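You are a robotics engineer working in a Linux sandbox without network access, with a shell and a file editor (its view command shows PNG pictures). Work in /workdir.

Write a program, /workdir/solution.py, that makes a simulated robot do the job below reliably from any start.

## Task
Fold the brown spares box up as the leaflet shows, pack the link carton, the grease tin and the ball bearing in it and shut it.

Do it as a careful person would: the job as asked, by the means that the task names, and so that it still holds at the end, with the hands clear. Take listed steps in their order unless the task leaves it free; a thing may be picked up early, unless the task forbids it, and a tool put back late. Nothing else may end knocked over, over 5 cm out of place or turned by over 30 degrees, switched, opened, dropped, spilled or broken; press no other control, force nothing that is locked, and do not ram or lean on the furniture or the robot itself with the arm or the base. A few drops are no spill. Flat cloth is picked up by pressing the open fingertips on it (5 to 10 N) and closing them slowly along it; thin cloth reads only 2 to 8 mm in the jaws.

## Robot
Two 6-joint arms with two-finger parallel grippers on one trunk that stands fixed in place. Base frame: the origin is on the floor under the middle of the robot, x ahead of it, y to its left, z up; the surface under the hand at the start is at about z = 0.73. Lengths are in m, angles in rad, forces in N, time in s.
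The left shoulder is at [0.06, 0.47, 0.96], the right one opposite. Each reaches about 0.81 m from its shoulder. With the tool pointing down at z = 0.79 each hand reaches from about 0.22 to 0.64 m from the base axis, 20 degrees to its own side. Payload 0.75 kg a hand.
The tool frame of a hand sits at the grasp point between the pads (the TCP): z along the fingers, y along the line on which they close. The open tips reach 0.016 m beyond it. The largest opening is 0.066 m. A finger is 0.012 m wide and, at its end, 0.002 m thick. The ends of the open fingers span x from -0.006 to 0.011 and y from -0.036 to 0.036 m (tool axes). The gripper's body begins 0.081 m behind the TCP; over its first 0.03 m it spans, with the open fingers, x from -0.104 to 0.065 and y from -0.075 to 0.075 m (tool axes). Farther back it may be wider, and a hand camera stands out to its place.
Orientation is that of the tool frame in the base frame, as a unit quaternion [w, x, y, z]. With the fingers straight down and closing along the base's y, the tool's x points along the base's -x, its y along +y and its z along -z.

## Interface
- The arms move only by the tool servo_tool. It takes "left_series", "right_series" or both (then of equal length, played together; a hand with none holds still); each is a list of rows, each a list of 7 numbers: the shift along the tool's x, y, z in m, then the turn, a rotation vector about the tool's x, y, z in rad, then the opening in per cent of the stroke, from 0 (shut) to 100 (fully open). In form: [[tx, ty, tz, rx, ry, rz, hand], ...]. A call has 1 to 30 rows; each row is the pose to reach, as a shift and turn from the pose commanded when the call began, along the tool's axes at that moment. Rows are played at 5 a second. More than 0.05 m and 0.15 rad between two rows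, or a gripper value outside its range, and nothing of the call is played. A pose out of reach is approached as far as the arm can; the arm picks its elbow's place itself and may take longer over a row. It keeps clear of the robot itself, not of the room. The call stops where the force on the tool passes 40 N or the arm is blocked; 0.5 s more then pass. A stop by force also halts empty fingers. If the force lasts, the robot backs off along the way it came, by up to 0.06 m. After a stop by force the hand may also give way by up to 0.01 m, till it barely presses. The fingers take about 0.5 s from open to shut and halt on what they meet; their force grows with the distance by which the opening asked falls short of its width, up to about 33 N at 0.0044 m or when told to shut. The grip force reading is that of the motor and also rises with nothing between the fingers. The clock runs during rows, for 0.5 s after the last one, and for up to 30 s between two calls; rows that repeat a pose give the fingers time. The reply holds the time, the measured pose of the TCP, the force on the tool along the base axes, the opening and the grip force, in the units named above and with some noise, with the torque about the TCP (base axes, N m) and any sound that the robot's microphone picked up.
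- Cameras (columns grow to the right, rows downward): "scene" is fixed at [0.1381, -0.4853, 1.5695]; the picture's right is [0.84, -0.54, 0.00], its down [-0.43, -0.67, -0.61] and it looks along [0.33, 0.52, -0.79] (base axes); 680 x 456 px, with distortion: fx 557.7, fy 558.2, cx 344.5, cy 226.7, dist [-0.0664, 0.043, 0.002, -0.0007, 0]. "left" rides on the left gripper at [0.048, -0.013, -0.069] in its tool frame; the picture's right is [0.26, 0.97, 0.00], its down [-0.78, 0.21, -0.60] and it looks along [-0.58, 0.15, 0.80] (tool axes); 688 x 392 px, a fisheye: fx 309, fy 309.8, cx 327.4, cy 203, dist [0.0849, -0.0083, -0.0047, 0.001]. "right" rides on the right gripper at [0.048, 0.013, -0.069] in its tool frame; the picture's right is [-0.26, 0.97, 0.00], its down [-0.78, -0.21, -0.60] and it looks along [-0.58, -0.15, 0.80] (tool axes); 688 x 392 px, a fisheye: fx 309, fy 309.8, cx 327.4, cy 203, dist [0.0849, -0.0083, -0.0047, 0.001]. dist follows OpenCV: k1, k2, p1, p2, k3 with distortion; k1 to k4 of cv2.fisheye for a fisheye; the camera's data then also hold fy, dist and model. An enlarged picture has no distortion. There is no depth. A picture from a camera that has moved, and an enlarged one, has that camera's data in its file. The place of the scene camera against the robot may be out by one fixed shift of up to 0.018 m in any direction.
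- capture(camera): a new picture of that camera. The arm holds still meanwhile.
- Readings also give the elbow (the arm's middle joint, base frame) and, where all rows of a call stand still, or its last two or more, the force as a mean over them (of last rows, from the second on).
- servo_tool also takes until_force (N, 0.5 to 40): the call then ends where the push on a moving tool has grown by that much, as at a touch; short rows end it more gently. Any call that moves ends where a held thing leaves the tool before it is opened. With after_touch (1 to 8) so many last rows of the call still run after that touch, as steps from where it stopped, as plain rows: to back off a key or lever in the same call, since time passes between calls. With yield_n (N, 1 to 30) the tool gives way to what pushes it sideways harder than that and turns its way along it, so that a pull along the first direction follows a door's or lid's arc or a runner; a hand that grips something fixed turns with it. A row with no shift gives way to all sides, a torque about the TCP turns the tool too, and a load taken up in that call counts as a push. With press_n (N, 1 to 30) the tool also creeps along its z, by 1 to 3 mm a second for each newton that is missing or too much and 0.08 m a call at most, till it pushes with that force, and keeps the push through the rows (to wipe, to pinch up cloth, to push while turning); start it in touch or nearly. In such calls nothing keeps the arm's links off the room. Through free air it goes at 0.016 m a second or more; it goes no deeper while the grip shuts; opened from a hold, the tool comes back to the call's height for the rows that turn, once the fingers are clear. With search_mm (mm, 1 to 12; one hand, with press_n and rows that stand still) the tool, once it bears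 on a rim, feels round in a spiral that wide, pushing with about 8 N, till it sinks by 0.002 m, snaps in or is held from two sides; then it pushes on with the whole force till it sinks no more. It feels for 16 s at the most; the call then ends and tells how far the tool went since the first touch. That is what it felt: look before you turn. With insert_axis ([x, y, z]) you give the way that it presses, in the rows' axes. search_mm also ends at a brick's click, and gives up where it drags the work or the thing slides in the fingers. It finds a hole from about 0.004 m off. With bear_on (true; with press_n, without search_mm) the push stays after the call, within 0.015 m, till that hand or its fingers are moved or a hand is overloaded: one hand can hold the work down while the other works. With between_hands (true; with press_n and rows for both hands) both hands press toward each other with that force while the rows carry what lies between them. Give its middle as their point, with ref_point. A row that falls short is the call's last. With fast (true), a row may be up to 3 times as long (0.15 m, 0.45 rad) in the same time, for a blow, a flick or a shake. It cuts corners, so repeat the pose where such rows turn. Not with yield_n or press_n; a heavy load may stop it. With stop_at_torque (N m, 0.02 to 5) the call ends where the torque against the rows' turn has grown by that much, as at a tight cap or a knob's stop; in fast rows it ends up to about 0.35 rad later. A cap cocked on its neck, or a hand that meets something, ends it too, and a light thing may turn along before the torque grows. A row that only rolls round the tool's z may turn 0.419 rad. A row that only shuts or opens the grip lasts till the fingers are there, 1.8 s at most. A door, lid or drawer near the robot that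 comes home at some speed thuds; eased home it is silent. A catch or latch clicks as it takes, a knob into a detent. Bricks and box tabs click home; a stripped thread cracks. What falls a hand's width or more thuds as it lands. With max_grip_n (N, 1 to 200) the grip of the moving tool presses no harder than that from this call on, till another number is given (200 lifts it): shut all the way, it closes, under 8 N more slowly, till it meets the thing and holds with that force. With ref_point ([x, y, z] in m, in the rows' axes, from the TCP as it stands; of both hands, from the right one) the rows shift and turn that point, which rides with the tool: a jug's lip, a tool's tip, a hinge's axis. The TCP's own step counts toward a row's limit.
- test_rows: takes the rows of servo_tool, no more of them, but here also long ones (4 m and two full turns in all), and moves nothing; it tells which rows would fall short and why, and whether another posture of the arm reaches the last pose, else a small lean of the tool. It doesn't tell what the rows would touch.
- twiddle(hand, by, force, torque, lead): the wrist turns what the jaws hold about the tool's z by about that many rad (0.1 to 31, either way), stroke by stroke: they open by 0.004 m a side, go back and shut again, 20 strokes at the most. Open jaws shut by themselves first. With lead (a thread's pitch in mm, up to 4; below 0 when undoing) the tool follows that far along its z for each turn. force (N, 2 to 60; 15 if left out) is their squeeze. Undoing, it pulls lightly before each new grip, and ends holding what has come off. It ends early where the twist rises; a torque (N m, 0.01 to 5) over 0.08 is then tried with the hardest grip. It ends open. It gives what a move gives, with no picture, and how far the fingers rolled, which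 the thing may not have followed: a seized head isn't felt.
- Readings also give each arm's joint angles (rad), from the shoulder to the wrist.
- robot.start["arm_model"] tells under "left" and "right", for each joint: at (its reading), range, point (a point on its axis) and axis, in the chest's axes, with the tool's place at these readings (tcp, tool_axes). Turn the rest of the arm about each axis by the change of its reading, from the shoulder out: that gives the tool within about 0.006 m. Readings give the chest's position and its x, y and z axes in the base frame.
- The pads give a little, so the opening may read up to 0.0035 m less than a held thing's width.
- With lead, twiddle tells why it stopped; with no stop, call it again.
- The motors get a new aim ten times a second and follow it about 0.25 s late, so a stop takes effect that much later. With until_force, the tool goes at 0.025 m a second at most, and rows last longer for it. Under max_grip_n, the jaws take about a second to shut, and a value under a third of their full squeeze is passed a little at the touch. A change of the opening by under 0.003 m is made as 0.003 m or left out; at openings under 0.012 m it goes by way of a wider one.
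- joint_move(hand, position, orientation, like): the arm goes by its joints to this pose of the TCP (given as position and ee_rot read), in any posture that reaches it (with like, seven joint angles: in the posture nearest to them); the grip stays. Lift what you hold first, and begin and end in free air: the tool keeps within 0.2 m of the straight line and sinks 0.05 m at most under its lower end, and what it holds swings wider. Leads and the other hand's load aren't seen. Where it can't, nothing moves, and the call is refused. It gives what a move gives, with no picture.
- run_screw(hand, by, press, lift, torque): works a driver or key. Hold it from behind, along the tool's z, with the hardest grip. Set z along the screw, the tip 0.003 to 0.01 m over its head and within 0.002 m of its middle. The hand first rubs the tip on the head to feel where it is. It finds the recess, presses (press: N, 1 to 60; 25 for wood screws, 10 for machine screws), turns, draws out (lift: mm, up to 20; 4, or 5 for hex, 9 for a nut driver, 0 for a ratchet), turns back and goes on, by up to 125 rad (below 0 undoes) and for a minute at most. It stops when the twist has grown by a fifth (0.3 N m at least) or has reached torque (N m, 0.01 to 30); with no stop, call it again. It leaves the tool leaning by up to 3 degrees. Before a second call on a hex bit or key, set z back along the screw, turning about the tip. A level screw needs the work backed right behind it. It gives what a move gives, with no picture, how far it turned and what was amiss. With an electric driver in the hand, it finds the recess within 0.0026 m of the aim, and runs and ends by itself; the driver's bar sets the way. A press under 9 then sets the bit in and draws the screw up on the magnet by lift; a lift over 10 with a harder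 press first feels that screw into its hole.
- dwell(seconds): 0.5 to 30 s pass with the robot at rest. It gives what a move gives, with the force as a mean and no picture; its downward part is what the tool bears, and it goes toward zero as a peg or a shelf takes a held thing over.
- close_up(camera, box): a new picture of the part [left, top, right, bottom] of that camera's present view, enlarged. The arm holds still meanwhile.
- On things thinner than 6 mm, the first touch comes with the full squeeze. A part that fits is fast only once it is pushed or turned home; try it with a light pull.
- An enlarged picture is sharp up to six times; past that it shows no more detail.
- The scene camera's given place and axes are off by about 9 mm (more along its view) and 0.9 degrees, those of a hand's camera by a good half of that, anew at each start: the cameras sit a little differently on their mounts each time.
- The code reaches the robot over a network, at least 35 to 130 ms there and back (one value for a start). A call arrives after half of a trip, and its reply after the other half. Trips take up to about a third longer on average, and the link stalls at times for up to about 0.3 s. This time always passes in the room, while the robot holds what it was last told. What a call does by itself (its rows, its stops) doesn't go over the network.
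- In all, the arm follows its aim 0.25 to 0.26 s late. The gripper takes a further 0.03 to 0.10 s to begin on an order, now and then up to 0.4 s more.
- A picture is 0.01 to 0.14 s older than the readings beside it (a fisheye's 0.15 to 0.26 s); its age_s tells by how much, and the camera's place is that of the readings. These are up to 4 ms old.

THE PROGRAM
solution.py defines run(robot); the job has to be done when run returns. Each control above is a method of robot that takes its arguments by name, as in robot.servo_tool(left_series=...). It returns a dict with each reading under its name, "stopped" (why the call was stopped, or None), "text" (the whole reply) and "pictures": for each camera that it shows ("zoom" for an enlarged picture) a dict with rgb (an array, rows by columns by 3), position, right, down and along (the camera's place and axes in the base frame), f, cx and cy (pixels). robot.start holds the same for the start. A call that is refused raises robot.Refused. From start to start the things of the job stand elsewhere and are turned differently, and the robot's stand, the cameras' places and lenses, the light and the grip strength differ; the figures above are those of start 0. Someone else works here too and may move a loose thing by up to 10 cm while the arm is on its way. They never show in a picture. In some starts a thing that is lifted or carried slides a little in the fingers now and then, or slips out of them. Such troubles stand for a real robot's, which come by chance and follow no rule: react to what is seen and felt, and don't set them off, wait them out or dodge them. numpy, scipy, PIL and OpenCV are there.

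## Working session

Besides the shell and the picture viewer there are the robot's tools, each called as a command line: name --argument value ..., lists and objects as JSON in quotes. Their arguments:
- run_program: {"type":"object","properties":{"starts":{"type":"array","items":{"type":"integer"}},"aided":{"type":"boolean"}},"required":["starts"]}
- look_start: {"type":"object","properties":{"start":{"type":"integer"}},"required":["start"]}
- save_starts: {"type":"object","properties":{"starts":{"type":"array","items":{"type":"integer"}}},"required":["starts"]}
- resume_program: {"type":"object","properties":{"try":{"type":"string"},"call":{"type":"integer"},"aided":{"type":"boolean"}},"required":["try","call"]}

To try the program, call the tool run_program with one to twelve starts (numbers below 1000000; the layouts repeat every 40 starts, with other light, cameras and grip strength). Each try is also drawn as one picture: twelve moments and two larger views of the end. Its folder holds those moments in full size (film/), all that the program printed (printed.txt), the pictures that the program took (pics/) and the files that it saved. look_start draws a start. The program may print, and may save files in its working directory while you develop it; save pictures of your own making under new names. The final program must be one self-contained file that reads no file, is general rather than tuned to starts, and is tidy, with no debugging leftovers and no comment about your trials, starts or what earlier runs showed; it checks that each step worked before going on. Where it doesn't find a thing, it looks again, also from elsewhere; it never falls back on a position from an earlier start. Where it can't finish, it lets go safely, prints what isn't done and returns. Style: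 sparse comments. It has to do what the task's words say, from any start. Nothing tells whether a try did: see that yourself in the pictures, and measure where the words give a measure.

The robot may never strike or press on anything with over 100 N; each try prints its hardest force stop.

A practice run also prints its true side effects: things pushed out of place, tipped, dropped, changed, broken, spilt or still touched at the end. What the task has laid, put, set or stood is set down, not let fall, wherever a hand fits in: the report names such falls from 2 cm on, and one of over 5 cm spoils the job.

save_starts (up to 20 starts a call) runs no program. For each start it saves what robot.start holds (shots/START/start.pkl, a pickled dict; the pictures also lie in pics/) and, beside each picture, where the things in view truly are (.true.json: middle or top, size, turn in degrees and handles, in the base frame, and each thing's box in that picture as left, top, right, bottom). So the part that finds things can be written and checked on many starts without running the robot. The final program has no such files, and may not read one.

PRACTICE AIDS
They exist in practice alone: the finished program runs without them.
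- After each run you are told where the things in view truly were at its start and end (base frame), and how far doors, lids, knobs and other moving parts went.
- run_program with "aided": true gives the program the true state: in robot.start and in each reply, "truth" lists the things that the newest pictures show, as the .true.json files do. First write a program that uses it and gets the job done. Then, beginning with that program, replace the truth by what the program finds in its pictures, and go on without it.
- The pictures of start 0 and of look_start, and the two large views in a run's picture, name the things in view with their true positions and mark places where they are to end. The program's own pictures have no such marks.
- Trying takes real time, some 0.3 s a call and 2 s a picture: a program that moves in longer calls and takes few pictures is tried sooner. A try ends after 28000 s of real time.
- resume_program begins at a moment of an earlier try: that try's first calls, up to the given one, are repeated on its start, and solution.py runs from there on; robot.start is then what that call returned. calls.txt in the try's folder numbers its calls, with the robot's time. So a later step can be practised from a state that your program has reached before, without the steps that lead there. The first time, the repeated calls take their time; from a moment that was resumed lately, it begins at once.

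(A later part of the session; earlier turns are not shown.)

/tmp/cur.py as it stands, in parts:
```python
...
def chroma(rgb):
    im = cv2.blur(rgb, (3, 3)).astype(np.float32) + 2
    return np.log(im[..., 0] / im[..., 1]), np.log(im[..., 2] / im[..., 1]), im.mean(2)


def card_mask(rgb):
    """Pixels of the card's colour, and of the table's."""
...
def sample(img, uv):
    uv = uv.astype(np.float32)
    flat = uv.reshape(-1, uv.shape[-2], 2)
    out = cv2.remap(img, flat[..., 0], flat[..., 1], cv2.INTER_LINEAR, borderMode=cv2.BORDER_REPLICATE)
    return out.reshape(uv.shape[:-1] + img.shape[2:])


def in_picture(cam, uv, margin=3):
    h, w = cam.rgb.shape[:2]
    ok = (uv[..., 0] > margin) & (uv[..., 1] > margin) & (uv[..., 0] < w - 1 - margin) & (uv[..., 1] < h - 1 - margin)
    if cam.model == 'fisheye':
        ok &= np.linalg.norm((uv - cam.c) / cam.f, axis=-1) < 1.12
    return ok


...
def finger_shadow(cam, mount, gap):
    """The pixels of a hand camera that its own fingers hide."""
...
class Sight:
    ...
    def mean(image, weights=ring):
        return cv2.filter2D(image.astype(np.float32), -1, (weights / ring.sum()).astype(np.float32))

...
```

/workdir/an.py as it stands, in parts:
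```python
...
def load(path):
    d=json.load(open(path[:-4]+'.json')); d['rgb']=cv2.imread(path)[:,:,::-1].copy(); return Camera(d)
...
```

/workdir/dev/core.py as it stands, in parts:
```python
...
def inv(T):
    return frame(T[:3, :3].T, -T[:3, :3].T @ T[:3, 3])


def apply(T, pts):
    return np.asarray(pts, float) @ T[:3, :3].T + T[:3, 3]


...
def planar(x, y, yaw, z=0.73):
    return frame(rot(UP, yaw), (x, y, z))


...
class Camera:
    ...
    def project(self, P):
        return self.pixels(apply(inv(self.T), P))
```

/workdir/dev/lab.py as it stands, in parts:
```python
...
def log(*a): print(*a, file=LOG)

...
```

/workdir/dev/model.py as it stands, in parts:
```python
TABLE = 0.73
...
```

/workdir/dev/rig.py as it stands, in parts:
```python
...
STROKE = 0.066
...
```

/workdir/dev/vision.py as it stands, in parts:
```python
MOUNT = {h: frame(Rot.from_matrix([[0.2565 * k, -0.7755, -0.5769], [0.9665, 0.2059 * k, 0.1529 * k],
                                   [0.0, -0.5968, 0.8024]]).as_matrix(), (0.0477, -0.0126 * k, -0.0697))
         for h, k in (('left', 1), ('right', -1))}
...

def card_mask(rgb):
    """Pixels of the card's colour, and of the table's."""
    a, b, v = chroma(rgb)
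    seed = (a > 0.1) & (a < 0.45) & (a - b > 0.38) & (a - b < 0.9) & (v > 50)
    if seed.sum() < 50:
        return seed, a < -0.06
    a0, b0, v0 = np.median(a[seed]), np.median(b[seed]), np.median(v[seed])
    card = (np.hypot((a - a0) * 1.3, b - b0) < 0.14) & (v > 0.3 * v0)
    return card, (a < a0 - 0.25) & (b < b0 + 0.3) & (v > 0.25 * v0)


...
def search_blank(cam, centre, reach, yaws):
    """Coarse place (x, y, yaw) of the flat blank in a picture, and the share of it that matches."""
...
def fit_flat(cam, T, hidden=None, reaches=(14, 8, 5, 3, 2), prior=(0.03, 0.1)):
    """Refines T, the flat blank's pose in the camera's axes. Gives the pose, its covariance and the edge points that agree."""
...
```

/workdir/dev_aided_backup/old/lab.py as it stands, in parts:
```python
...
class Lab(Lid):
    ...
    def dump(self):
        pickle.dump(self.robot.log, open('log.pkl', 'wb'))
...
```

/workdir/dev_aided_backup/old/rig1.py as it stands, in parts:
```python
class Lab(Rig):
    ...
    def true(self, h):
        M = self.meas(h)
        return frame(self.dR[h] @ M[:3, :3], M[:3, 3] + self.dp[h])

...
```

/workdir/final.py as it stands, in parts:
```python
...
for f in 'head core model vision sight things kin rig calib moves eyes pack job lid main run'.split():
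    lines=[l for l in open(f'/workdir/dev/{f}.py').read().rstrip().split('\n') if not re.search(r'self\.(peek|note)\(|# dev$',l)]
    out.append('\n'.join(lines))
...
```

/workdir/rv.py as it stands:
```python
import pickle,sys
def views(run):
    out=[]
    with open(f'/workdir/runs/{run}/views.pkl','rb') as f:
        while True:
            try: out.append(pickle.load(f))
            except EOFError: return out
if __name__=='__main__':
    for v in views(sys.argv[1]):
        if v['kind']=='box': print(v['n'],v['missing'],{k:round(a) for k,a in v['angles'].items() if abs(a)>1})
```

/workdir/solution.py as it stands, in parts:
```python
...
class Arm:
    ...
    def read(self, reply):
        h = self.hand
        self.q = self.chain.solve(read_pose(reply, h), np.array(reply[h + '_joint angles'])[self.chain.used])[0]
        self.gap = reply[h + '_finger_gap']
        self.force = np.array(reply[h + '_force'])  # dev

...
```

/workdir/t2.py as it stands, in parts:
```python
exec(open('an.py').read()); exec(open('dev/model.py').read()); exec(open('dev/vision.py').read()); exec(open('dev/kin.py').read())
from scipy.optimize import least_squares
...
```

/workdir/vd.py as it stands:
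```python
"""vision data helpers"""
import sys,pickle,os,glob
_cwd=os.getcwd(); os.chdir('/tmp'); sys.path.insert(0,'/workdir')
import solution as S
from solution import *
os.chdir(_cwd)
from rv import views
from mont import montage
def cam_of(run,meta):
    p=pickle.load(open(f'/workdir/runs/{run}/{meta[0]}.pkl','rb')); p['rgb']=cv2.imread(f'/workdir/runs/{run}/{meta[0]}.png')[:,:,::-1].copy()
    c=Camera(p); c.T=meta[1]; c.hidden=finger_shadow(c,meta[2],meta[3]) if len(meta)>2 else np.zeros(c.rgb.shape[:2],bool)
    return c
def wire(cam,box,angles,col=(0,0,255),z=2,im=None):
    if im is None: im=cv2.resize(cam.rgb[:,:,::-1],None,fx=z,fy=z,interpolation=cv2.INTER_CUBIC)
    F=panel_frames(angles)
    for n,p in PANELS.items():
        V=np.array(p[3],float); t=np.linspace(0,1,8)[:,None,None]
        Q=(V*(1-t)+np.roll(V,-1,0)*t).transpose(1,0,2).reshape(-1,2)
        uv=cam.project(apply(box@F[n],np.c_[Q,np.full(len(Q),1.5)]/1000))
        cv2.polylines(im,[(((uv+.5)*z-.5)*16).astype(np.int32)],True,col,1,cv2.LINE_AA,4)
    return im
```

```bash
cd /workdir; cat dev/things.py; cat dev/pack.py; cat dev/eyes.py
```

```text
def top_view(cam, image, x, y, height):
    """An image as it would lie on a level plane, at the points of a grid, and where the camera sees that plane."""
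    uv = cam.project(np.stack([*np.meshgrid(x, y, indexing='ij'), np.full((len(x), len(y)), TABLE + height)], -1))
    return sample(image.astype(np.float32), uv), in_picture(cam, uv) & (sample(cam.hidden.astype(np.float32), uv) < 0.5)


def outlines(mask):
    return cv2.findContours(np.ascontiguousarray(mask, np.uint8), cv2.RETR_EXTERNAL, cv2.CHAIN_APPROX_SIMPLE)[0]


def filled(mask):
    mask = cv2.morphologyEx(np.ascontiguousarray(mask, np.uint8), cv2.MORPH_CLOSE, np.ones((3, 3)))
    return cv2.drawContours(mask, outlines(mask), -1, 1, cv2.FILLED)


def find_bearing(cam, x, y):
    a, b, v = chroma(cam.rgb)
    grey = np.clip(1.5 - np.hypot(a - 0.03, b) / 0.2, 0, 1)
    light, shown = top_view(cam, np.log(cam.rgb.mean(2) + 20), x, y, HEIGHT)
    r = np.hypot(*np.mgrid[-23:24, -23:24])
    ring = ((r > 10) & (r < 23.2)).astype(np.float32)
    steel = cv2.GaussianBlur(((r < 13) | (r > 20.3)).astype(np.float32), (0, 0), 1)
    steel = (steel - np.average(steel, weights=ring)) * ring

    def mean(image, weights=ring):
        return cv2.filter2D(image.astype(np.float32), -1, (weights / ring.sum()).astype(np.float32))

    spread = np.sqrt(np.maximum(mean(light**2) - mean(light) ** 2, 0) + 0.003)
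    score = mean(light, steel) / spread / np.sqrt(np.average(steel**2, weights=ring))
    score *= (mean(shown) > 0.85) * (mean(top_view(cam, grey, x, y, HEIGHT)[0]) > 0.4)
    i, j = np.unravel_index(score.argmax(), score.shape)
    return planar(x[i], y[j], 0) if score[i, j] > 0.55 else None


def find_thing(cam, name, near, right):
    """Where a thing lies on the table, if the picture shows all of it."""
    x, y = np.arange(near - 0.03, near + 0.5, 0.001), np.arange(right - 0.03, 0.3, 0.001)
    if name == BEARING:
        return find_bearing(cam, x, y)
    a, b, v = chroma(cam.rgb)
    table = card_mask(cam.rgb)[1] & ~cam.hidden
    a0, b0, v0 = (np.median(c[table]) for c in (a, b, v)) if table.any() else (-0.2, -0.2, 100)
    colour = (v > 0.2 * v0) * ((b0 - b) * (a > a0 + 0.15) / 3.5 if name == CARTON else a0 - a)
    views = [np.multiply(*top_view(cam, colour, x, y, height)).T for height in (0.002, HEIGHT)]
    best, size = (6, None), np.array(THINGS[name]['size']) * 1000
    for level in (0.08, 0.12, 0.18):
        for outline in outlines(filled(views[0] > level) & filled(views[1] > level)):
            (i, j), (length, width), yaw = cv2.minAreaRect(outline)
            miss = np.abs(np.sort([length, width])[::-1] + 1 - size).max()
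            fill = cv2.contourArea(outline) / max(length * width, 1)
            if miss < best[0] and abs(fill - (0.95 if name == CARTON else 0.78)) < 0.11:
                best = (miss, planar(x[0] + i / 1000, y[0] + j / 1000, yaw + 90 * (length < width)))
    return best[1]
def radius(name):
    return np.hypot(*THINGS[name]['size']) / 2 if name == CARTON else THINGS[name]['size'][0] / 2


def off_segment(p, a, b):
    t = np.clip((p - a) @ (b - a) / max((b - a) @ (b - a), 1e-9), 0, 1)
    return np.linalg.norm(p - a - np.multiply.outer(t, b - a), axis=-1)


def plan_rake(places, card, near, right):
    """The fewest straight slides, past the card and one another, that leave the things clear of the box's way and in easy reach."""
    names, r = list(places), [radius(n) for n in places]
    far, row = min(0.575, near + 0.29), max(right + 0.034, -0.24)
    xs = np.linspace(max(near + 0.045, 0.3), far - 0.012, 5)
    spots = np.array([*places.values(), *[(x, row) for x in xs], *[(x, y) for x in xs[::2] for y in (-0.14, -0.07)], (far + 0.06, row)])

    def stowed(state):
        P = spots[list(state)]
        return all(P[i, 1] < max(row + 0.01, -0.205) and 0.275 < P[i, 0] < far and
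                   all(np.linalg.norm(P[i] - P[j]) > r[i] + r[j] + 0.012 for j in range(i)) for i in range(len(P)))

    def passes(a, b, points, room):
        return off_segment(points, spots[a], spots[b]).min() >= min(room + 0.012, np.linalg.norm(points - spots[a], axis=1).min() - 0.002)

    queue, seen = [(0.0, tuple(range(len(names))), ())], set()
    while queue:
        cost, state, moves = heapq.heappop(queue)
        if state in seen:
            continue
        seen.add(state)
        if stowed(state):
            return [(names[i], spots[b]) for i, b in moves]
        for i, a in enumerate(state):
            for b in range(len(names), len(spots)):
                after = state[:i] + (b,) + state[i + 1:]
                if after not in seen and passes(a, b, card, r[i]) and all(passes(a, b, spots[[c]], r[i] + r[j]) for j, c in enumerate(state) if j != i):
                    heapq.heappush(queue, (cost + 0.3 + np.linalg.norm(spots[a] - spots[b]), after, moves + ((i, b),)))
    return None


# Points on the table, and the right hand camera's offset from them.
OVERVIEWS = [((0.47, -0.2), (-0.06, -0.18, 0.29)), ((0.46, -0.24), (-0.18, -0.04, 0.28)), ((0.38, -0.04), (-0.1, -0.02, 0.3)),
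             ((0.46, 0.0), (-0.06, -0.18, 0.29)), ((0.54, -0.04), (-0.18, -0.04, 0.28)), ((0.34, -0.08), (-0.1, -0.02, 0.3)),
             ((0.54, -0.2), (-0.18, -0.04, 0.28))]


class Packer(Eyes):
    def fingers_at(self, p, height, R):
        return frame(R, [*p[:2], TABLE + height] - fingertip(R, 0, 0))

    def overview(self, target, offset):
        self.travel('right', watch_pose(self.arms['right'], np.r_[target, TABLE + HEIGHT], offset), STROKE, 0.13)
        return self.hand_picture('right')

    def find_things(self, names, inside=False):
        """Looks from one place after another till all these things have been seen."""
        into_box = [(apply(self.box, [x, 0, 0])[:2], (-0.04, -0.08, 0.25)) for x in (0, 0.05)]
        found = {}
        for view in into_box + OVERVIEWS if inside else OVERVIEWS + into_box:
            cam = self.overview(*view)
            found.update({n: T for n in names if n not in found and (T := find_thing(cam, n, *self.edges)) is not None})
            if len(found) == len(names):
                self.things.update(found)
                return
        raise Trouble('cannot find the ' + ' or the '.join(n for n in names if n not in found))

    def hover(self, name, stance_for):
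        """Brings the open fingers over a thing and looks again. Gives its place and the stance, or None if it has moved."""
        T, R = self.things[name], stance_for(self.things[name])
        height = 0.075 if np.abs(apply(inv(self.box), T[:3, 3])[:2]).max() < 0.15 and self.angles['front'] > 12 else HEIGHT + 0.04
        self.travel('right', self.fingers_at(T[:3, 3], height, R) @ frame(p=[0.012, 0, 0]), STROKE, 0.085)
        seen = find_thing(self.hand_picture('right'), name, *self.edges)
        if seen is not None and np.linalg.norm((seen - T)[:2, 3]) < 0.012:
            return seen[:2, 3], stance_for(seen)
        return None

    def rake(self, name, goal):
        """Slides a thing over the table under two fingertips."""
        def tilted(T):
            close = np.cross(self.arms['right'].chain.shoulder - T[:3, 3], UP)
            return stance(close, max(self.least_tilt('right', p + UP * HEIGHT, close) for p in (T[:3, 3], np.r_[goal, TABLE])))

        if found := self.hover(name, tilted):
            start, R = found
            C = self.press('right', self.fingers_at(start, HEIGHT, R), 5, 0.028)
            self.shove({'right': (frame(p=np.r_[goal - start, 0]) @ C, 6)})
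            self.lift_off('right')

    def stow(self, names=tuple(THINGS)):
        """Slides the things out of the box's way and into easy reach."""
        for _ in range(10):
            self.find_things(names)
            card = apply(self.box, (placed_panels(np.eye(4), self.angles)[0, OWNER] @ SPOT[..., None])[:, :3, 0])[:, :2]
            plan = plan_rake({n: self.things[n][:2, 3] for n in names}, card, *self.edges)
            if not plan:
                return
            self.note(f'rake {plan[0][0]} {self.things[plan[0][0]][:2, 3].round(3)} {plan[0][1].round(2)}')
            self.attempt(self.rake, *plan[0])

    def holds(self, name):
        return abs(self.arms['right'].gap - THINGS[name]['size'][1]) < 0.005

    def carry(self, goal):
        """Takes what the right hand holds to a pose, just clear of the walls."""
        up, over, close = (frame(T[:3, :3], [*T[:2, 3], goal[2, 3] + z]) for T, z in ((self.arms['right'].goal, 0.066), (goal, 0.066), (goal, 0.024)))
        self.move('right', up, over, step=0.015, turn=0.07, carrying=True)
        self.move('right', close, step=0.012, carrying=True)
        self.move('right', goal, step=0.006, hold=1, carrying=True)

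    def put_in(self, name):
        arm, thing = self.arms['right'], THINGS[name]
        if found := self.hover(name, lambda T: stance(T[:3, 1] * np.sign(T[:3, 1] @ [-0.5, 0.87, 0]) if name == CARTON else AY, 12)):
            p, R = found
            source = self.fingers_at(p, 0.002, R)
            self.move('right', self.fingers_at(p, HEIGHT + 0.025, R))
            self.settle('right', self.fingers_at(p, HEIGHT + 0.008, R))
            self.move('right', source, step=0.008, hold=1)
            self.move('right', source, gap=0, hold=6, grip=thing['grip'])
            try:
                if self.holds(name):
                    if apply(inv(self.box), source[:3, 3])[1] < -0.135:
                        gate = self.at([thing['spot'][0], -142, 34], stance(AY, 12))
                        self.move('right', self.fingers_at(p, 0.034, R), gate, step=0.015, turn=0.07, carrying=True)
                    self.carry(self.at([*thing['spot'], 4], stance(AY, 12)))
            except Trouble as trouble:
                self.note(f'CARRY {trouble}')
                if self.holds(name):
                    self.carry(source)
            self.move('right', arm.goal, gap=thing['size'][1] + 0.009, hold=2)
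            self.move('right', self.above('right', arm.goal, 0.095), step=0.02)
def table_edges(cams):
    """How far the table top reaches toward the robot (x) and to its right (y)."""
    x, y = np.arange(0.2, 0.62, 0.004), np.arange(-0.42, 0.2, 0.004)
    P = np.stack([*np.meshgrid(x, y, indexing='ij'), np.full((len(x), len(y)), TABLE)], -1)
    top = seen = 0
    for cam in cams:
        card, table = card_mask(cam.rgb)
        uv = cam.project(P)
        shown = in_picture(cam, uv) & (sample((cam.hidden | card).astype(np.float32), uv) < 0.5)
        top, seen = top + shown * sample(table.astype(np.float32), uv), seen + shown
    right = np.argmax(top[x > 0.38].sum(0) > 0.3 * seen[x > 0.38].sum(0) + 5)
    near = np.argmax(top[:, right + 3:].sum(1) > 0.6 * seen[:, right + 3:].sum(1) + 5)
    return x[near], y[right]


class Eyes(Hands):
    def watch(self, focus, hands):
        """Pictures of the box from both ends, and from different sides of its middle."""
        target = np.clip(apply(self.box, [0, focus / 1000, 0.02]), [0.37, -0.14, 0], [0.46, 0.24, 1])
        rows = {}
        for h in hands:
            arm, k = self.arms[h], 1 if h == 'left' else -1
            aside = -0.085 if len(hands) == 1 else -0.15 if k * target[1] < 0 else -0.01
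            up = self.above(h, arm.goal, 0.13)
            arm.trim = np.zeros(6)
            if arm.adrift:
                self.move(h, up)
                self.anchor(h)
            rows[h] = [(up, None, None), (watch_pose(arm, target, [aside, 0.22 * k, 0.25]), STROKE, None)]
        self.play(rows, step=0.035, turn=0.12, hold=1)
        for h in hands:
            if stride(self.arms[h].pose(), self.arms[h].goal, 0.008, 0.03) > 1:
                self.note(f'    DRIFT {h} {((self.arms[h].pose() - self.arms[h].goal)[:3, 3] * 1000).round()}')
                self.anchor(h)
        cams = [self.hand_picture(h) for h in hands]
        if len(hands) == 2:
            self.play({h: [(PARK[h], STROKE, None)] for h in hands}, step=0.04, turn=0.12)
        return cams

    def look(self, focus=0, hands=HANDS, loose=None):
        """Brings the box's place and angles up to date, with what the last step should have done as a second guess."""
        guesses = [self.angles] + [{**self.angles, **self.hoped}] * bool(self.hoped)
        self.hoped = {}
        for aim in (focus, focus + 40, focus - 60, focus + 100):
            box, angles, fit = fit_box(self.watch(aim, hands), self.box, guesses, loose or self.loose)
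            self.note(f'    fit {fit:.2f}')
            if fit > 0.78:
                near = stride(box, self.box, 0.04, 0.2) < 1
                self.box, self.angles = box, angles
                if self.holder:
                    self.holder = (*self.holder[:2], inv(self.arms[self.holder[0]].pose()) @ box)
                if near:
                    return
        raise Trouble('the box is not to be seen')
```

```bash
cd /workdir; cat > /tmp/ex1.py <<'E'
import cv2, numpy as np, glob, re
rows=[]
for d in sorted(glob.glob('/workdir/runs/*_start*')):
    n=int(d.split('/')[-1][:3])
    if n<77: continue
    out=[]
    for h in ('left','right','scene'):
        f=sorted(glob.glob(d+f'/v00[0-3]*_{h}.png'))
        if not f: continue
        im=cv2.imread(f[0])[:,:,::-1].astype(float)
        out.append(f"{h[0]} med{np.median(im.reshape(-1,3),0).astype(int)} clip {(im.max(2)>=250).mean():.2f}")
    if len(out)==3: print(d.split('/')[-1],' | '.join(out))
E
python3 /tmp/ex1.py; ls shots/0 shots/0/pics; cat shots/0/pics/000_right.json
```

```text
077_start7 l med[148 153 124] clip 0.01 | r med[124 129 100] clip 0.00 | s med[119 126 103] clip 0.02
078_start1 l med[ 94 108  84] clip 0.00 | r med[113 118  93] clip 0.00 | s med[91 96 85] clip 0.01
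078_start14 l med[128 139 131] clip 0.04 | r med[143 148 111] clip 0.03 | s med[124 147 120] clip 0.09
078_start2 l med[ 90 102  87] clip 0.00 | r med[96 98 74] clip 0.00 | s med[67 67 62] clip 0.00
078_start20 l med[105 117 102] clip 0.01 | r med[97 94 68] clip 0.00 | s med[76 74 63] clip 0.00
078_start26 l med[116 126  96] clip 0.00 | r med[125 134 102] clip 0.00 | s med[85 86 73] clip 0.00
078_start33 l med[107 109  86] clip 0.00 | r med[81 84 75] clip 0.00 | s med[77 87 74] clip 0.00
078_start38 l med[114 123 103] clip 0.00 | r med[147 138  99] clip 0.02 | s med[112 112  95] clip 0.00
078_start9 l med[134 133 112] clip 0.03 | r med[ 97 102  82] clip 0.00 | s med[112 102  91] clip 0.00
085_start2 l med[ 90 102  87] clip 0.00 | r med[95 98 74] clip 0.00 | s med[67 67 62] clip 0.00
091_start43 l med[ 91 102  90] clip 0.00 | r med[117 108  80] clip 0.00 | s med[90 96 81] clip 0.01
091_start44 l med[91 99 91] clip 0.00 | r med[113 100  82] clip 0.01 | s med[80 84 80] clip 0.00
091_start45 l med[102 109  94] clip 0.00 | r med[84 93 78] clip 0.00 | s med[97 95 77] clip 0.01
091_start46 l med[123 134 110] clip 0.00 | r med[116 114  89] clip 0.00 | s med[77 81 73] clip 0.00
091_start48 l med[106 119 112] clip 0.00 | r med[ 99 106  88] clip 0.00 | s med[108 105 106] clip 0.09
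091_start50 l med[119 119  90] clip 0.00 | r med[112  97  73] clip 0.00 | s med[77 79 71] clip 0.00
099_start45 l med[102 109  94] clip 0.00 | r med[84 93 78] clip 0.00 | s med[97 95 77] clip 0.01
100_start51 l med[107 115 101] clip 0.00 | r med[103 102  86] clip 0.00 | s med[ 98 105  83] clip 0.00
100_start52 l med[110 116  98] clip 0.01 | r med[145 121  87] clip 0.01 | s med[109 105  85] clip 0.02
100_start53 l med[ 99 111  85] clip 0.00 | r med[112 127  98] clip 0.00 | s med[141 126 119] clip 0.04
100_start55 l med[87 89 72] clip 0.00 | r med[102 102  71] clip 0.00 | s med[70 73 67] clip 0.00
100_start56 l med[123 139 111] clip 0.00 | r med[ 97 102  86] clip 0.00 | s med[93 89 83] clip 0.00
100_start57 l med[170 179 134] clip 0.06 | r med[197 205 149] clip 0.28 | s med[117 131 100] clip 0.00
100_start58 l med[150 152 120] clip 0.01 | r med[126 131 101] clip 0.00 | s med[92 89 83] clip 0.03
100_start59 l med[118 126 118] clip 0.02 | r med[112 125  95] clip 0.00 | s med[109 104  89] clip 0.00
100_start61 l med[135 146 118] clip 0.01 | r med[137 145 113] clip 0.01 | s med[108 101  93] clip 0.05
100_start62 l med[117 123  98] clip 0.00 | r med[105 111 101] clip 0.00 | s med[81 92 83] clip 0.00
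shots/0:
pics
start.pkl

shots/0/pics:
000_left.json
000_left.png
000_left.true.json
000_right.json
000_right.png
000_right.true.json
000_scene.json
000_scene.png
000_scene.true.json
{"position": [0.3342, -0.2779, 1.0635], "right": [0.2534, 0.9673, -0.0147], "down": [0.7872, -0.1972, 0.5844], "along": [0.5623, -0.1596, -0.8113], "f": 309.0, "cx": 327.4, "cy": 203.0, "fy": 309.8, "dist": [0.0849, -0.0083, -0.0047, 0.001], "model": "fisheye", "age_s": 0.211}
```

View /workdir/runs/100_start57/v0023_right.png

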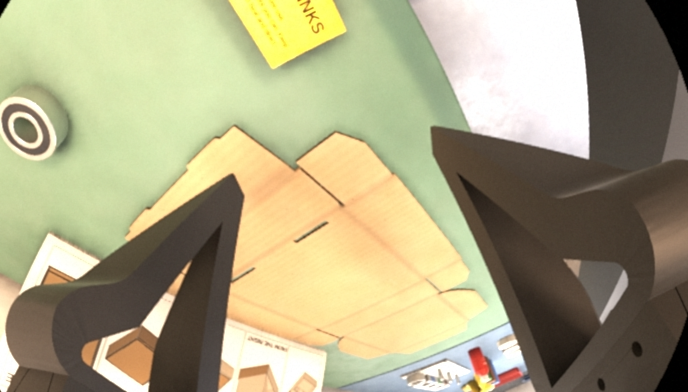

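```bash
cd /workdir; cat > /tmp/ex2.py <<'E'
import sys; sys.path.insert(0,'/workdir')
from vd import *
run=sys.argv[1]; h=sys.argv[2]
ims=[]
for f in sorted(glob.glob(f'/workdir/runs/{run}/v00*_{h}.png'))[:8]:
    rgb=cv2.imread(f)[:,:,::-1].copy()
    card,table=card_mask(rgb)
    a,b,v=chroma(rgb)
    o=rgb.copy()//2; o[card]=(255,0,0); o[table]=(0,160,255)
    print(os.path.basename(f), 'card',card.sum(), [round(float(np.median(c[card])),2) for c in (a,b,v)],'table',table.sum(),[round(float(np.median(c[table])),2) for c in (a,b,v)] if table.any() else None)
    ims.append(cv2.resize(np.hstack([rgb,o]),None,fx=.5,fy=.5,interpolation=cv2.INTER_AREA))
M=np.vstack([np.hstack(ims[i:i+2]) for i in range(0,8,2)])
cv2.imwrite('/workdir/pics/m.png',M[:,:,::-1])
E
python3 /tmp/ex2.py 100_start57 right
```

```text
v0023_right.png card 78249 [0.17, -0.27, 94.0] table 38676 [-0.08, -0.26, 188.0]
v0025_right.png card 53464 [0.15, -0.37, 209.33] table 13091 [-0.1, -0.23, 196.67]
v0027_right.png card 48666 [0.19, -0.36, 190.67] table 6872 [-0.08, -0.26, 191.33]
v0029_right.png card 46434 [0.16, -0.2, 65.67] table 31475 [-0.09, -0.2, 215.67]
v0031_right.png card 34745 [0.18, -0.38, 204.0] table 42512 [-0.08, -0.26, 180.33]
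v0033_right.png card 63976 [0.17, -0.26, 101.33] table 24972 [-0.09, -0.2, 205.33]
v0035_right.png card 50999 [0.14, -0.33, 139.0] table 23639 [-0.1, -0.24, 192.33]
v0037_right.png card 56415 [0.17, -0.22, 69.67] table 15229 [-0.08, -0.26, 196.33]
```

View /workdir/pics/m.png

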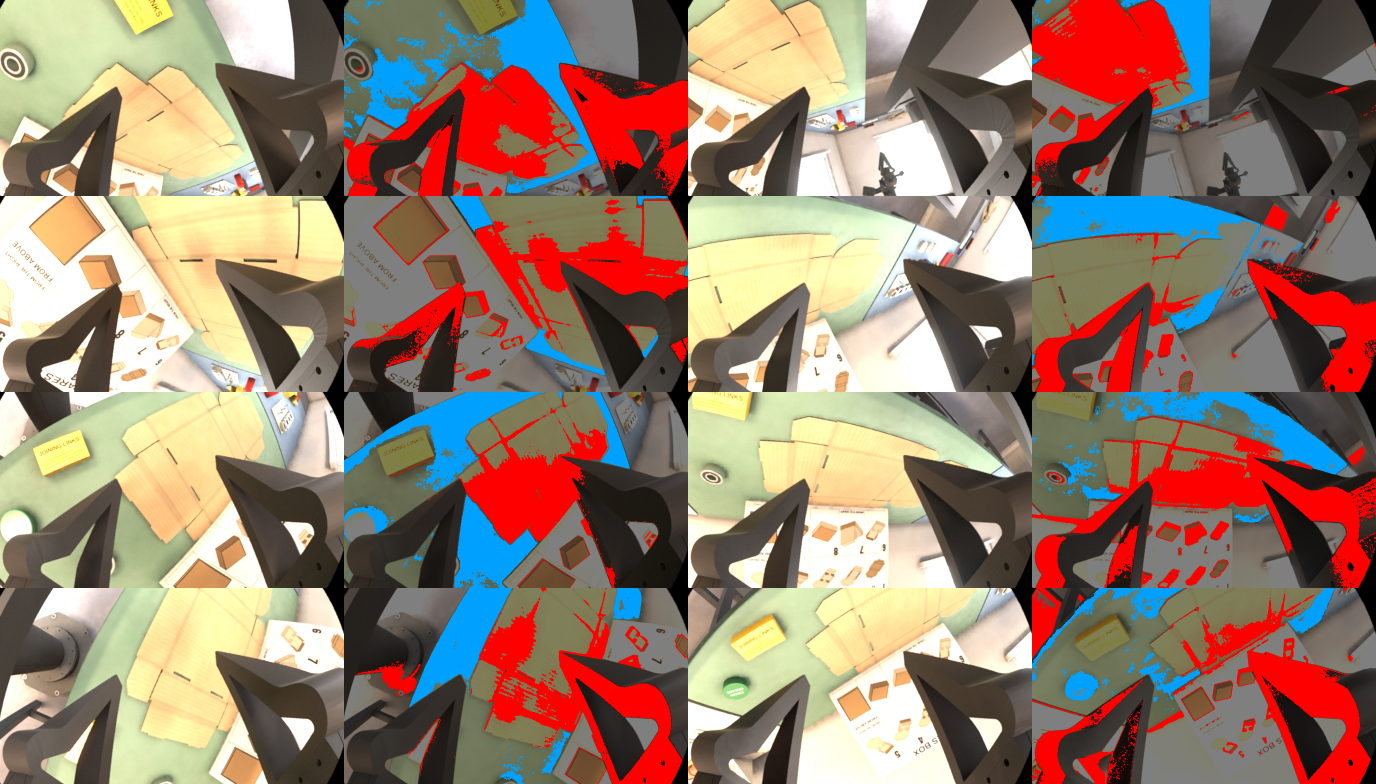

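save_starts --starts '[57,1000,1001,1002,1003,1004,1005,1006,1007,1008,1009,1010,1011,1012,1013,1014,1015,1016,1017,1018]'

```text
shots/57: start.pkl, pics/000_scene.true.json, pics/000_right.true.json, pics/000_left.true.json
shots/1000: start.pkl, pics/000_scene.true.json, pics/000_right.true.json, pics/000_left.true.json
shots/1001: start.pkl, pics/000_scene.true.json, pics/000_right.true.json, pics/000_left.true.json
shots/1002: start.pkl, pics/000_scene.true.json, pics/000_right.true.json, pics/000_left.true.json
shots/1003: start.pkl, pics/000_scene.true.json, pics/000_right.true.json, pics/000_left.true.json
shots/1004: start.pkl, pics/000_scene.true.json, pics/000_right.true.json, pics/000_left.true.json
shots/1005: start.pkl, pics/000_scene.true.json, pics/000_right.true.json, pics/000_left.true.json
shots/1006: start.pkl, pics/000_scene.true.json, pics/000_right.true.json, pics/000_left.true.json
shots/1007: start.pkl, pics/000_scene.true.json, pics/000_right.true.json, pics/000_left.true.json
shots/1008: start.pkl, pics/000_scene.true.json, pics/000_right.true.json, pics/000_left.true.json
shots/1009: start.pkl, pics/000_scene.true.json, pics/000_right.true.json, pics/000_left.true.json
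shots/1010: start.pkl, pics/000_scene.true.json, pics/000_right.true.json, pics/000_left.true.json
shots/1011: start.pkl, pics/000_scene.true.json, pics/000_right.true.json, pics/000_left.true.json
shots/1012: start.pkl, pics/000_scene.true.json, pics/000_right.true.json, pics/000_left.true.json
shots/1013: start.pkl, pics/000_scene.true.json, pics/000_right.true.json, pics/000_left.true.json
shots/1014: start.pkl, pics/000_scene.true.json, pics/000_right.true.json, pics/000_left.true.json
shots/1015: start.pkl, pics/000_scene.true.json, pics/000_right.true.json, pics/000_left.true.json
shots/1016: start.pkl, pics/000_scene.true.json, pics/000_right.true.json, pics/000_left.true.json
shots/1017: start.pkl, pics/000_scene.true.json, pics/000_right.true.json, pics/000_left.true.json
shots/1018: start.pkl, pics/000_scene.true.json, pics/000_right.true.json, pics/000_left.true.json
```

```bash
cd /workdir; cat dev/core.py; cat > /tmp/ex3.py <<'E'
import sys; sys.path.insert(0,'/workdir')
from vd import *
import json
rows=[]
for d in sorted(glob.glob('/workdir/shots/*'),key=lambda s:int(s.split('/')[-1])):
    st=pickle.load(open(d+'/start.pkl','rb'))
    tr={t['name']:t for f in ('scene','left','right') for t in (lambda j:j if isinstance(j,list) else j.get('things',j))(json.load(open(d+f'/pics/000_{f}.true.json')))}
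    b=tr['brown spares box']; B=planar(*b['centre'][:2],b['yaw'])
    for h in ('scene','left','right'):
        cam=Camera(st['pictures'][h])
        hid=finger_shadow(cam,MOUNT[h],STROKE) if h!='scene' else np.zeros(cam.rgb.shape[:2],bool)
        def px(P):
            uv=cam.project(P); ok=in_picture(cam,uv)&(sample(hid.astype(np.float32),uv[None])[0]<.5)
            return sample(cam.rgb.astype(np.float32),uv[None])[0][ok]
        g=np.array([(x,y,3) for x in range(-55,56,10) for y in range(-150,300,10)])/1000
        c=px(apply(B,g))
        t=px(np.array([(x,y,TABLE) for x in np.arange(.4,.6,.01) for y in np.arange(-.22,-.1,.01)]))
        if len(c)<30: continue
        c=c[c[:,0]>c[:,1]*.98]; t=t[t[:,1]>t[:,0]] if len(t) else t
        if len(c)<30: continue
        cm=np.median(c,0); tm=np.median(t,0) if len(t)>20 else np.full(3,np.nan)
        rows.append((d.split('/')[-1],h,*cm,*tm,(c[:,0]>=250).mean()))
pickle.dump(rows,open('/tmp/ex3.pkl','wb'))
for h in ('scene','left','right'):
    R=[r for r in rows if r[1]==h]; A=np.array([r[2:] for r in R],float)
    print(h,len(R))
    q=[0,5,25,50,75,95,100]
    print(' cardR',np.percentile(A[:,0],q).round(),'clipfrac',np.percentile(A[:,6],q).round(2))
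    print(' card a',np.percentile(np.log(A[:,0]/A[:,1]),q).round(2),' b',np.percentile(np.log(A[:,2]/A[:,1]),q).round(2))
    print(' table a',np.nanpercentile(np.log(A[:,3]/A[:,4]),q).round(2),' b',np.nanpercentile(np.log(A[:,5]/A[:,4]),q).round(2))
    print(' brightest',[(r[0],int(r[2]),round(r[8],2)) for r in sorted(R,key=lambda r:-r[2]-r[8])[:8]])
    print(' darkest',[(r[0],int(r[2])) for r in sorted(R,key=lambda r:r[2])[:5]])
E
python3 /tmp/ex3.py
```

```text
import heapq
import re
from contextlib import suppress

import numpy as np
import cv2
from scipy.spatial import ConvexHull
from scipy.spatial.transform import Rotation as Rot

UP = np.array([0.0, 0.0, 1.0])
TIP = 0.016


def unit(v):
    v = np.asarray(v, float)
    return v / np.linalg.norm(v)


def frame(R=None, p=(0, 0, 0)):
    T = np.eye(4)
    if R is not None:
        T[:3, :3] = R
    T[:3, 3] = p
    return T


def rot(axis, deg):
    return Rot.from_rotvec(unit(axis) * np.radians(deg)).as_matrix()


def inv(T):
    return frame(T[:3, :3].T, -T[:3, :3].T @ T[:3, 3])


def apply(T, pts):
    return np.asarray(pts, float) @ T[:3, :3].T + T[:3, 3]


def rotvec(R):
    return Rot.from_matrix(R).as_rotvec()


def axes(z, y):
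    """Tool axes with the fingers along z, closing as nearly as possible along y."""
    z = unit(z)
    y = unit(np.asarray(y, float) - z * np.dot(y, z))
    return np.column_stack([np.cross(y, z), y, z])


def blend(A, B, s):
    R = A[:3, :3] @ Rot.from_rotvec(s * rotvec(A[:3, :3].T @ B[:3, :3])).as_matrix()
    return frame(R, (1 - s) * A[:3, 3] + s * B[:3, 3])


def planar(x, y, yaw, z=0.73):
    return frame(rot(UP, yaw), (x, y, z))


def read_pose(reply, hand):
    w, x, y, z = reply[hand + '_ee_rot']
    return frame(Rot.from_quat([x, y, z, w]).as_matrix(), reply[hand + '_position'])


class Camera:
    def __init__(self, pic):
        self.rgb = pic['rgb']
        R = np.column_stack([pic['right'], pic['down'], pic['along']]).astype(float)
        self.T = frame(Rot.from_matrix(R).as_matrix(), pic['position'])
        self.f = np.array([pic['f'], pic.get('fy', pic['f'])], float)
        self.c = np.array([pic['cx'], pic['cy']], float)
        self.model = pic.get('model')
        self.dist = np.array(pic.get('dist', []), float)

    def pixels(self, P):
        """Pixels of points given in the camera's axes."""
        P = np.asarray(P, float)
        x, y, z = P[..., 0], P[..., 1], P[..., 2]
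        k = self.dist
        if self.model == 'fisheye':
            r = np.maximum(np.hypot(x, y), 1e-9)
            t = np.minimum(np.arctan2(r, z), 1.55)
            s = t * (1 + t**2 * (k[0] + t**2 * (k[1] + t**2 * (k[2] + t**2 * k[3])))) / r
            u, v = x * s, y * s
        else:
            z = np.maximum(z, 1e-3)
            u, v = x / z, y / z
            if len(k):
                r2 = np.minimum(u * u + v * v, 2.0)
                s = 1 + r2 * (k[0] + r2 * (k[1] + r2 * k[4]))
                u, v = (u * s + 2 * k[2] * u * v + k[3] * (r2 + 2 * u * u),
                        v * s + k[2] * (r2 + 2 * v * v) + 2 * k[3] * u * v)
        return np.stack([u, v], -1) * self.f + self.c

    def project(self, P):
        return self.pixels(apply(inv(self.T), P))
scene 60
 cardR [ 59. 114. 131. 143. 156. 174. 200.] clipfrac [0. 0. 0. 0. 0. 0. 0.]
 card a [0.03 0.16 0.19 0.22 0.24 0.27 0.31]  b [-0.42 -0.37 -0.35 -0.34 -0.32 -0.29 -0.06]
 table a [-0.26 -0.24 -0.21 -0.19 -0.15 -0.12 -0.09]  b [-0.39 -0.29 -0.25 -0.23 -0.21 -0.17 -0.13]
 brightest [('15', 200, np.float64(0.0)), ('14', 188, np.float64(0.0)), ('57', 177, np.float64(0.0)), ('1016', 173, np.float64(0.0)), ('32', 173, np.float64(0.0)), ('9', 166, np.float64(0.0)), ('1014', 166, np.float64(0.0)), ('1018', 166, np.float64(0.0))]
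 darkest [('6', 59), ('4', 104), ('29', 109), ('21', 113), ('1017', 114)]
left 60
 cardR [123. 144. 164. 180. 190. 226. 241.] clipfrac [0.   0.   0.   0.   0.   0.02 0.4 ]
 card a [0.12 0.15 0.18 0.19 0.21 0.26 0.38]  b [-0.46 -0.37 -0.34 -0.32 -0.3  -0.28 -0.24]
 table a [-0.31 -0.25 -0.21 -0.18 -0.16 -0.11 -0.08]  b [-0.3  -0.28 -0.24 -0.21 -0.19 -0.15 -0.11]
 brightest [('9', 240, np.float64(0.4)), ('14', 235, np.float64(0.07)), ('1014', 228, np.float64(0.0)), ('57', 225, np.float64(0.0)), ('32', 217, np.float64(0.06)), ('7', 212, np.float64(0.0)), ('18', 212, np.float64(0.0)), ('1013', 210, np.float64(0.0))]
 darkest [('1006', 122), ('1007', 138), ('4', 142), ('20', 144), ('1017', 150)]
right 58
 cardR [115. 136. 150. 160. 177. 193. 255.] clipfrac [0.   0.   0.   0.   0.   0.   0.98]
 card a [0.11 0.16 0.19 0.21 0.23 0.27 0.3 ]  b [-0.43 -0.4  -0.37 -0.34 -0.32 -0.29 -0.26]
 table a [-0.26 -0.24 -0.2  -0.19 -0.17 -0.12 -0.06]  b [-0.31 -0.28 -0.25 -0.22 -0.2  -0.17 -0.13]
 brightest [('57', 254, np.float64(0.98)), ('1002', 207, np.float64(0.0)), ('1012', 205, np.float64(0.0)), ('12', 190, np.float64(0.0)), ('1009', 186, np.float64(0.0)), ('24', 182, np.float64(0.0)), ('28', 181, np.float64(0.0)), ('31', 181, np.float64(0.0))]
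 darkest [('34', 114), ('19', 119), ('1010', 135), ('23', 136), ('33', 142)]
```

```bash
cd /workdir; grep -n "hidden" dev/*.py | grep -v "^dev/vision\|^dev/sight\|^dev/things\|^dev/calib\|^dev/eyes"; grep -n -A14 "def hand_picture" dev/*.py; cat > /tmp/ex4.py <<'E'
import sys; sys.path.insert(0,'/workdir')
from vd import *
def P(f,pts):
    im=cv2.blur(cv2.imread(f'/workdir/runs/100_start57/{f}.png')[:,:,::-1],(5,5))
    print(f,'; '.join(f'{n} {im[v,u].tolist()}' for n,(u,v) in pts.items()))
P('v0023_right',dict(card=(300,270),card2=(420,330),card3=(180,200),tab=(150,100),tab2=(400,150),tabedge=(450,150),shadow=(70,150),leaf=(60,260),fing=(600,200),carton=(290,30),floor=(520,80)))
P('v0029_right',dict(card=(200,150),card2=(320,130),card3=(60,160),tab=(150,40),tab2=(380,140),tab3=(330,220),leaf=(250,300),fing=(600,200)))
P('v0031_right',dict(card=(350,150),card2=(450,60),tab=(150,200),tab2=(200,60),leaf=(420,330),fing=(600,200),tin=(30,260),carton=(120,130)))
P('v0037_right',dict(card=(380,80),card2=(260,110),tab=(150,150),tab2=(200,60),tab3=(120,230),leaf=(420,200),fing=(600,200),tin=(40,190),carton=(130,100)))
E
python3 /tmp/ex4.py; python3 - <<'E'
import cv2,numpy as np
im=cv2.imread('/workdir/runs/100_start57/v0029_right.png')
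for c in range(3): print(np.bincount(im[...,c].ravel(),minlength=256)[236:])
E
```

```text
dev/rig.py:155:        cam.T, cam.hidden = arm.pose() @ arm.mount, finger_shadow(cam, arm.mount, arm.gap)
dev/lab.py:83:    def hand_picture(self, hand):
dev/lab.py-84-        cam = super().hand_picture(hand); cam.meta = (self.robot.file, cam.T, self.arms[hand].mount, self.arms[hand].gap); self.cams = {**getattr(self, 'cams', {}), hand: cam.meta}; return cam
dev/lab.py-85-    def stow(self, *a):
dev/lab.py-86-        if 'gauge' not in self.__dict__:
dev/lab.py-87-            self.note(f'edges {np.round(self.edges, 3)} views {[(a, b, float(c)) for a, b, c in self.views if c > 5 or b < 100]}')
dev/lab.py-88-            if self.aided: self.robot.fresh = {}; self.scene_picture(apply(self.box, [0, 0.07, 0]), 0.5); self.read_truth()
dev/lab.py-89-            else: self.gauge = np.eye(4)
dev/lab.py-90-        super().stow(*a)
dev/lab.py-91-    def survey(self, focus=0):
dev/lab.py-92-        if self.aided: self.robot.fresh = {}; self.scene_picture(apply(self.box, [0, focus / 1000, 0.02]), 0.5); self.early = self.read_truth()[2]
dev/lab.py-93-        super().survey(focus); self.checkpoint(str(self.robot.n), True)
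dev/lab.py-94-    def look(self, focus=0, hands=HANDS, loose=None):
dev/lab.py-95-        self.robot.fresh, self.cams, before, hoped = {}, {}, (self.box, dict(self.angles)), dict(self.hoped)
dev/lab.py-96-        try: super().look(focus, hands, loose)
dev/lab.py-97-        finally:
--
dev/rig.py:153:    def hand_picture(self, hand):
dev/rig.py-154-        cam, arm = Camera(self.listen(self.robot.capture(camera=hand))['pictures'][hand]), self.arms[hand]
dev/rig.py-155-        cam.T, cam.hidden = arm.pose() @ arm.mount, finger_shadow(cam, arm.mount, arm.gap)
dev/rig.py-156-        return cam
v0023_right card [255, 230, 159]; card2 [255, 246, 175]; card3 [254, 240, 164]; tab [221, 234, 178]; tab2 [178, 198, 153]; tabedge [91, 73, 55]; shadow [168, 183, 137]; leaf [255, 255, 250]; fing [72, 60, 48]; carton [255, 255, 110]; floor [254, 254, 254]
v0029_right card [255, 254, 179]; card2 [254, 255, 184]; card3 [255, 245, 168]; tab [217, 237, 189]; tab2 [255, 254, 204]; tab3 [208, 225, 186]; leaf [254, 254, 249]; fing [66, 56, 47]
v0031_right card [254, 207, 140]; card2 [255, 246, 174]; tab [211, 221, 170]; tab2 [210, 227, 176]; leaf [255, 255, 254]; fing [56, 48, 36]; tin [255, 255, 255]; carton [255, 255, 126]
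v0037_right card [255, 229, 158]; card2 [255, 254, 176]; tab [216, 231, 174]; tab2 [213, 228, 173]; tab3 [220, 233, 176]; leaf [254, 255, 254]; fing [71, 59, 47]; tin [231, 246, 188]; carton [251, 236, 115]
[ 1062  1025  1032   871   716   669   688   762   662   636   611   715
   750   828   877  1017  1402  3245  7397 19825]
[ 2235  2338  2349  2401  2472  2354  2200  2043  1989  2161  2340  2471
  2481  2595  2672  2842  3908  8988 20662 56729]
[ 1044   947   870   834   977   936   888   810   911   939  1009  1075
  1055  1113  1123  1411  2767  9406 23510 75434]
```

```bash
cd /workdir; python3 - <<'E'
import re
def sub(f,a,b,c=1):
    s=open(f).read(); assert a in s,(f,a); open(f,'w').write(s.replace(a,b) if c==0 else s.replace(a,b,c))
sub('dev/core.py','''class Camera:
    def __init__(self, pic):
        self.rgb = pic['rgb']
''','''def unclip(rgb):
    """Makes good the red that the card loses in an overexposed picture."""
    r, g, b = cv2.split(rgb.astype(np.float32))
    lost = (cv2.blur(r, (3, 3)) > 248) & (b > 0.58 * g) & (b < 0.79 * g)
    return np.dstack([np.maximum(r, 1.25 * g * lost), g, b]).astype(np.float32)


class Camera:
    def __init__(self, pic):
        self.rgb = unclip(pic['rgb'])
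        self.hidden = np.zeros(self.rgb.shape[:2], bool)
''')
sub('dev/vision.py','''def card_mask(rgb):
    """Pixels of the card's colour, and of the table's."""
    a, b, v = chroma(rgb)
    seed = (a > 0.1) & (a < 0.45) & (a - b > 0.38) & (a - b < 0.9) & (v > 50)
''','''def card_mask(cam):
    """Pixels of the card's colour, and of the table's."""
    a, b, v = chroma(cam.rgb)
    seed = (a > 0.1) & (a < 0.45) & (a - b > 0.38) & (a - b < 0.9) & (v > max(50, np.median(v[~cam.hidden]) / 2)) & ~cam.hidden
''')
for f in ('vision','sight','things','eyes'): sub(f'dev/{f}.py','card_mask(cam.rgb)','card_mask(cam)',0)
sub('dev/things.py','(a > a0 + 0.15)','(a > min(a0 + 0.15, -0.02))')
E
grep -n "card_mask" dev/*.py *.py | grep -v solution.py; cat mk.sh; ./mk.sh lab x; cat > /tmp/ex2.py <<'E'
import sys; sys.path.insert(0,'/workdir')
from vd import *
run=sys.argv[1]; h=sys.argv[2]
ims=[]
for f in sorted(glob.glob(f'/workdir/runs/{run}/v00*_{h}.png'))[:8]:
    rgb=cv2.imread(f)[:,:,::-1].copy()
    cam=Camera({**pickle.load(open(f[:-3]+'pkl','rb')),'rgb':rgb}); cam.hidden=finger_shadow(cam,MOUNT[h],STROKE)
    card,table=card_mask(cam)
    a,b,v=chroma(cam.rgb)
    place,sc=search_blank(cam,(0.42,0.15),0.15,range(-50,51,2)); T,cov,n=fit_flat(cam,inv(cam.T)@planar(*place),cam.hidden)
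    o=rgb.copy()//2; o[card]=(255,0,0); o[table]=(0,160,255); o[cam.hidden]//=2
    print(os.path.basename(f), 'card',card.sum(), [round(float(np.median(c[card])),2) for c in (a,b,v)],'table',table.sum(),[round(float(np.median(c[table])),2) for c in (a,b,v)] if table.any() else None,np.round(place,3),round(float(sc),2),n)
    ims.append(cv2.resize(o,None,fx=.5,fy=.5,interpolation=cv2.INTER_AREA))
M=np.vstack([np.hstack(ims[i:i+4]) for i in range(0,8,4)])
cv2.imwrite('/workdir/pics/m.png',M[:,:,::-1])
E
python3 /tmp/ex2.py 100_start57 right
```

```text
dev/eyes.py:7:        card, table = card_mask(cam)
dev/sight.py:56:        card, _ = card_mask(cam)
dev/things.py:41:    table = card_mask(cam)[1] & ~cam.hidden
dev/vision.py:12:def card_mask(cam):
dev/vision.py:107:    card, table = card_mask(cam)
dev/vision.py:164:    card, _ = card_mask(cam)
clean_v1.py:190:def card_mask(rgb):
clean_v1.py:285:    card, table = card_mask(cam.rgb)
clean_v1.py:342:    card, _ = card_mask(cam.rgb)
clean_v1.py:431:        card, _ = card_mask(cam.rgb)
clean_v1.py:617:    table = card_mask(cam.rgb)[1] & ~cam.hidden
clean_v1.py:1200:        card, table = card_mask(cam.rgb)
t6.py:14:    card,table=card_mask(cam.rgb); a,bb,v=chroma(cam.rgb)
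#!/bin/sh
cd /workdir; (for f in core model vision sight things kin rig calib moves eyes pack job lid main "$@"; do cat dev/$f.py; echo; echo; done) > solution.py; python3 -m py_compile solution.py && echo built
built
v0023_right.png card 50621 [0.22, -0.37, 220.44] table 79354 [-0.07, -0.27, 198.11] [0.452 0.17  2.   ] 0.74 169
v0025_right.png card 57526 [0.22, -0.37, 217.53] table 16466 [-0.09, -0.23, 196.3] [0.44  0.142 2.   ] 0.61 146
v0027_right.png card 95380 [0.22, -0.37, 231.11] table 7117 [-0.08, -0.26, 191.19] [0.46 0.23 0.  ] 0.56 84
v0029_right.png card 62533 [0.22, -0.34, 249.59] table 38648 [-0.09, -0.2, 217.11] [0.444 0.182 2.   ] 0.61 130
v0031_right.png card 58702 [0.22, -0.37, 226.01] table 64060 [-0.07, -0.27, 190.11] [0.44  0.154 6.   ] 0.56 168
v0033_right.png card 55485 [0.22, -0.36, 228.41] table 64243 [-0.07, -0.26, 204.74] [0.456 0.186 0.   ] 0.65 134
v0035_right.png card 65087 [0.22, -0.37, 236.11] table 48145 [-0.08, -0.26, 199.0] [0.444 0.186 2.   ] 0.52 140
v0037_right.png card 43360 [0.22, -0.36, 235.56] table 50970 [-0.06, -0.27, 207.41] [ 0.484  0.182 -8.   ] 0.58 39
```

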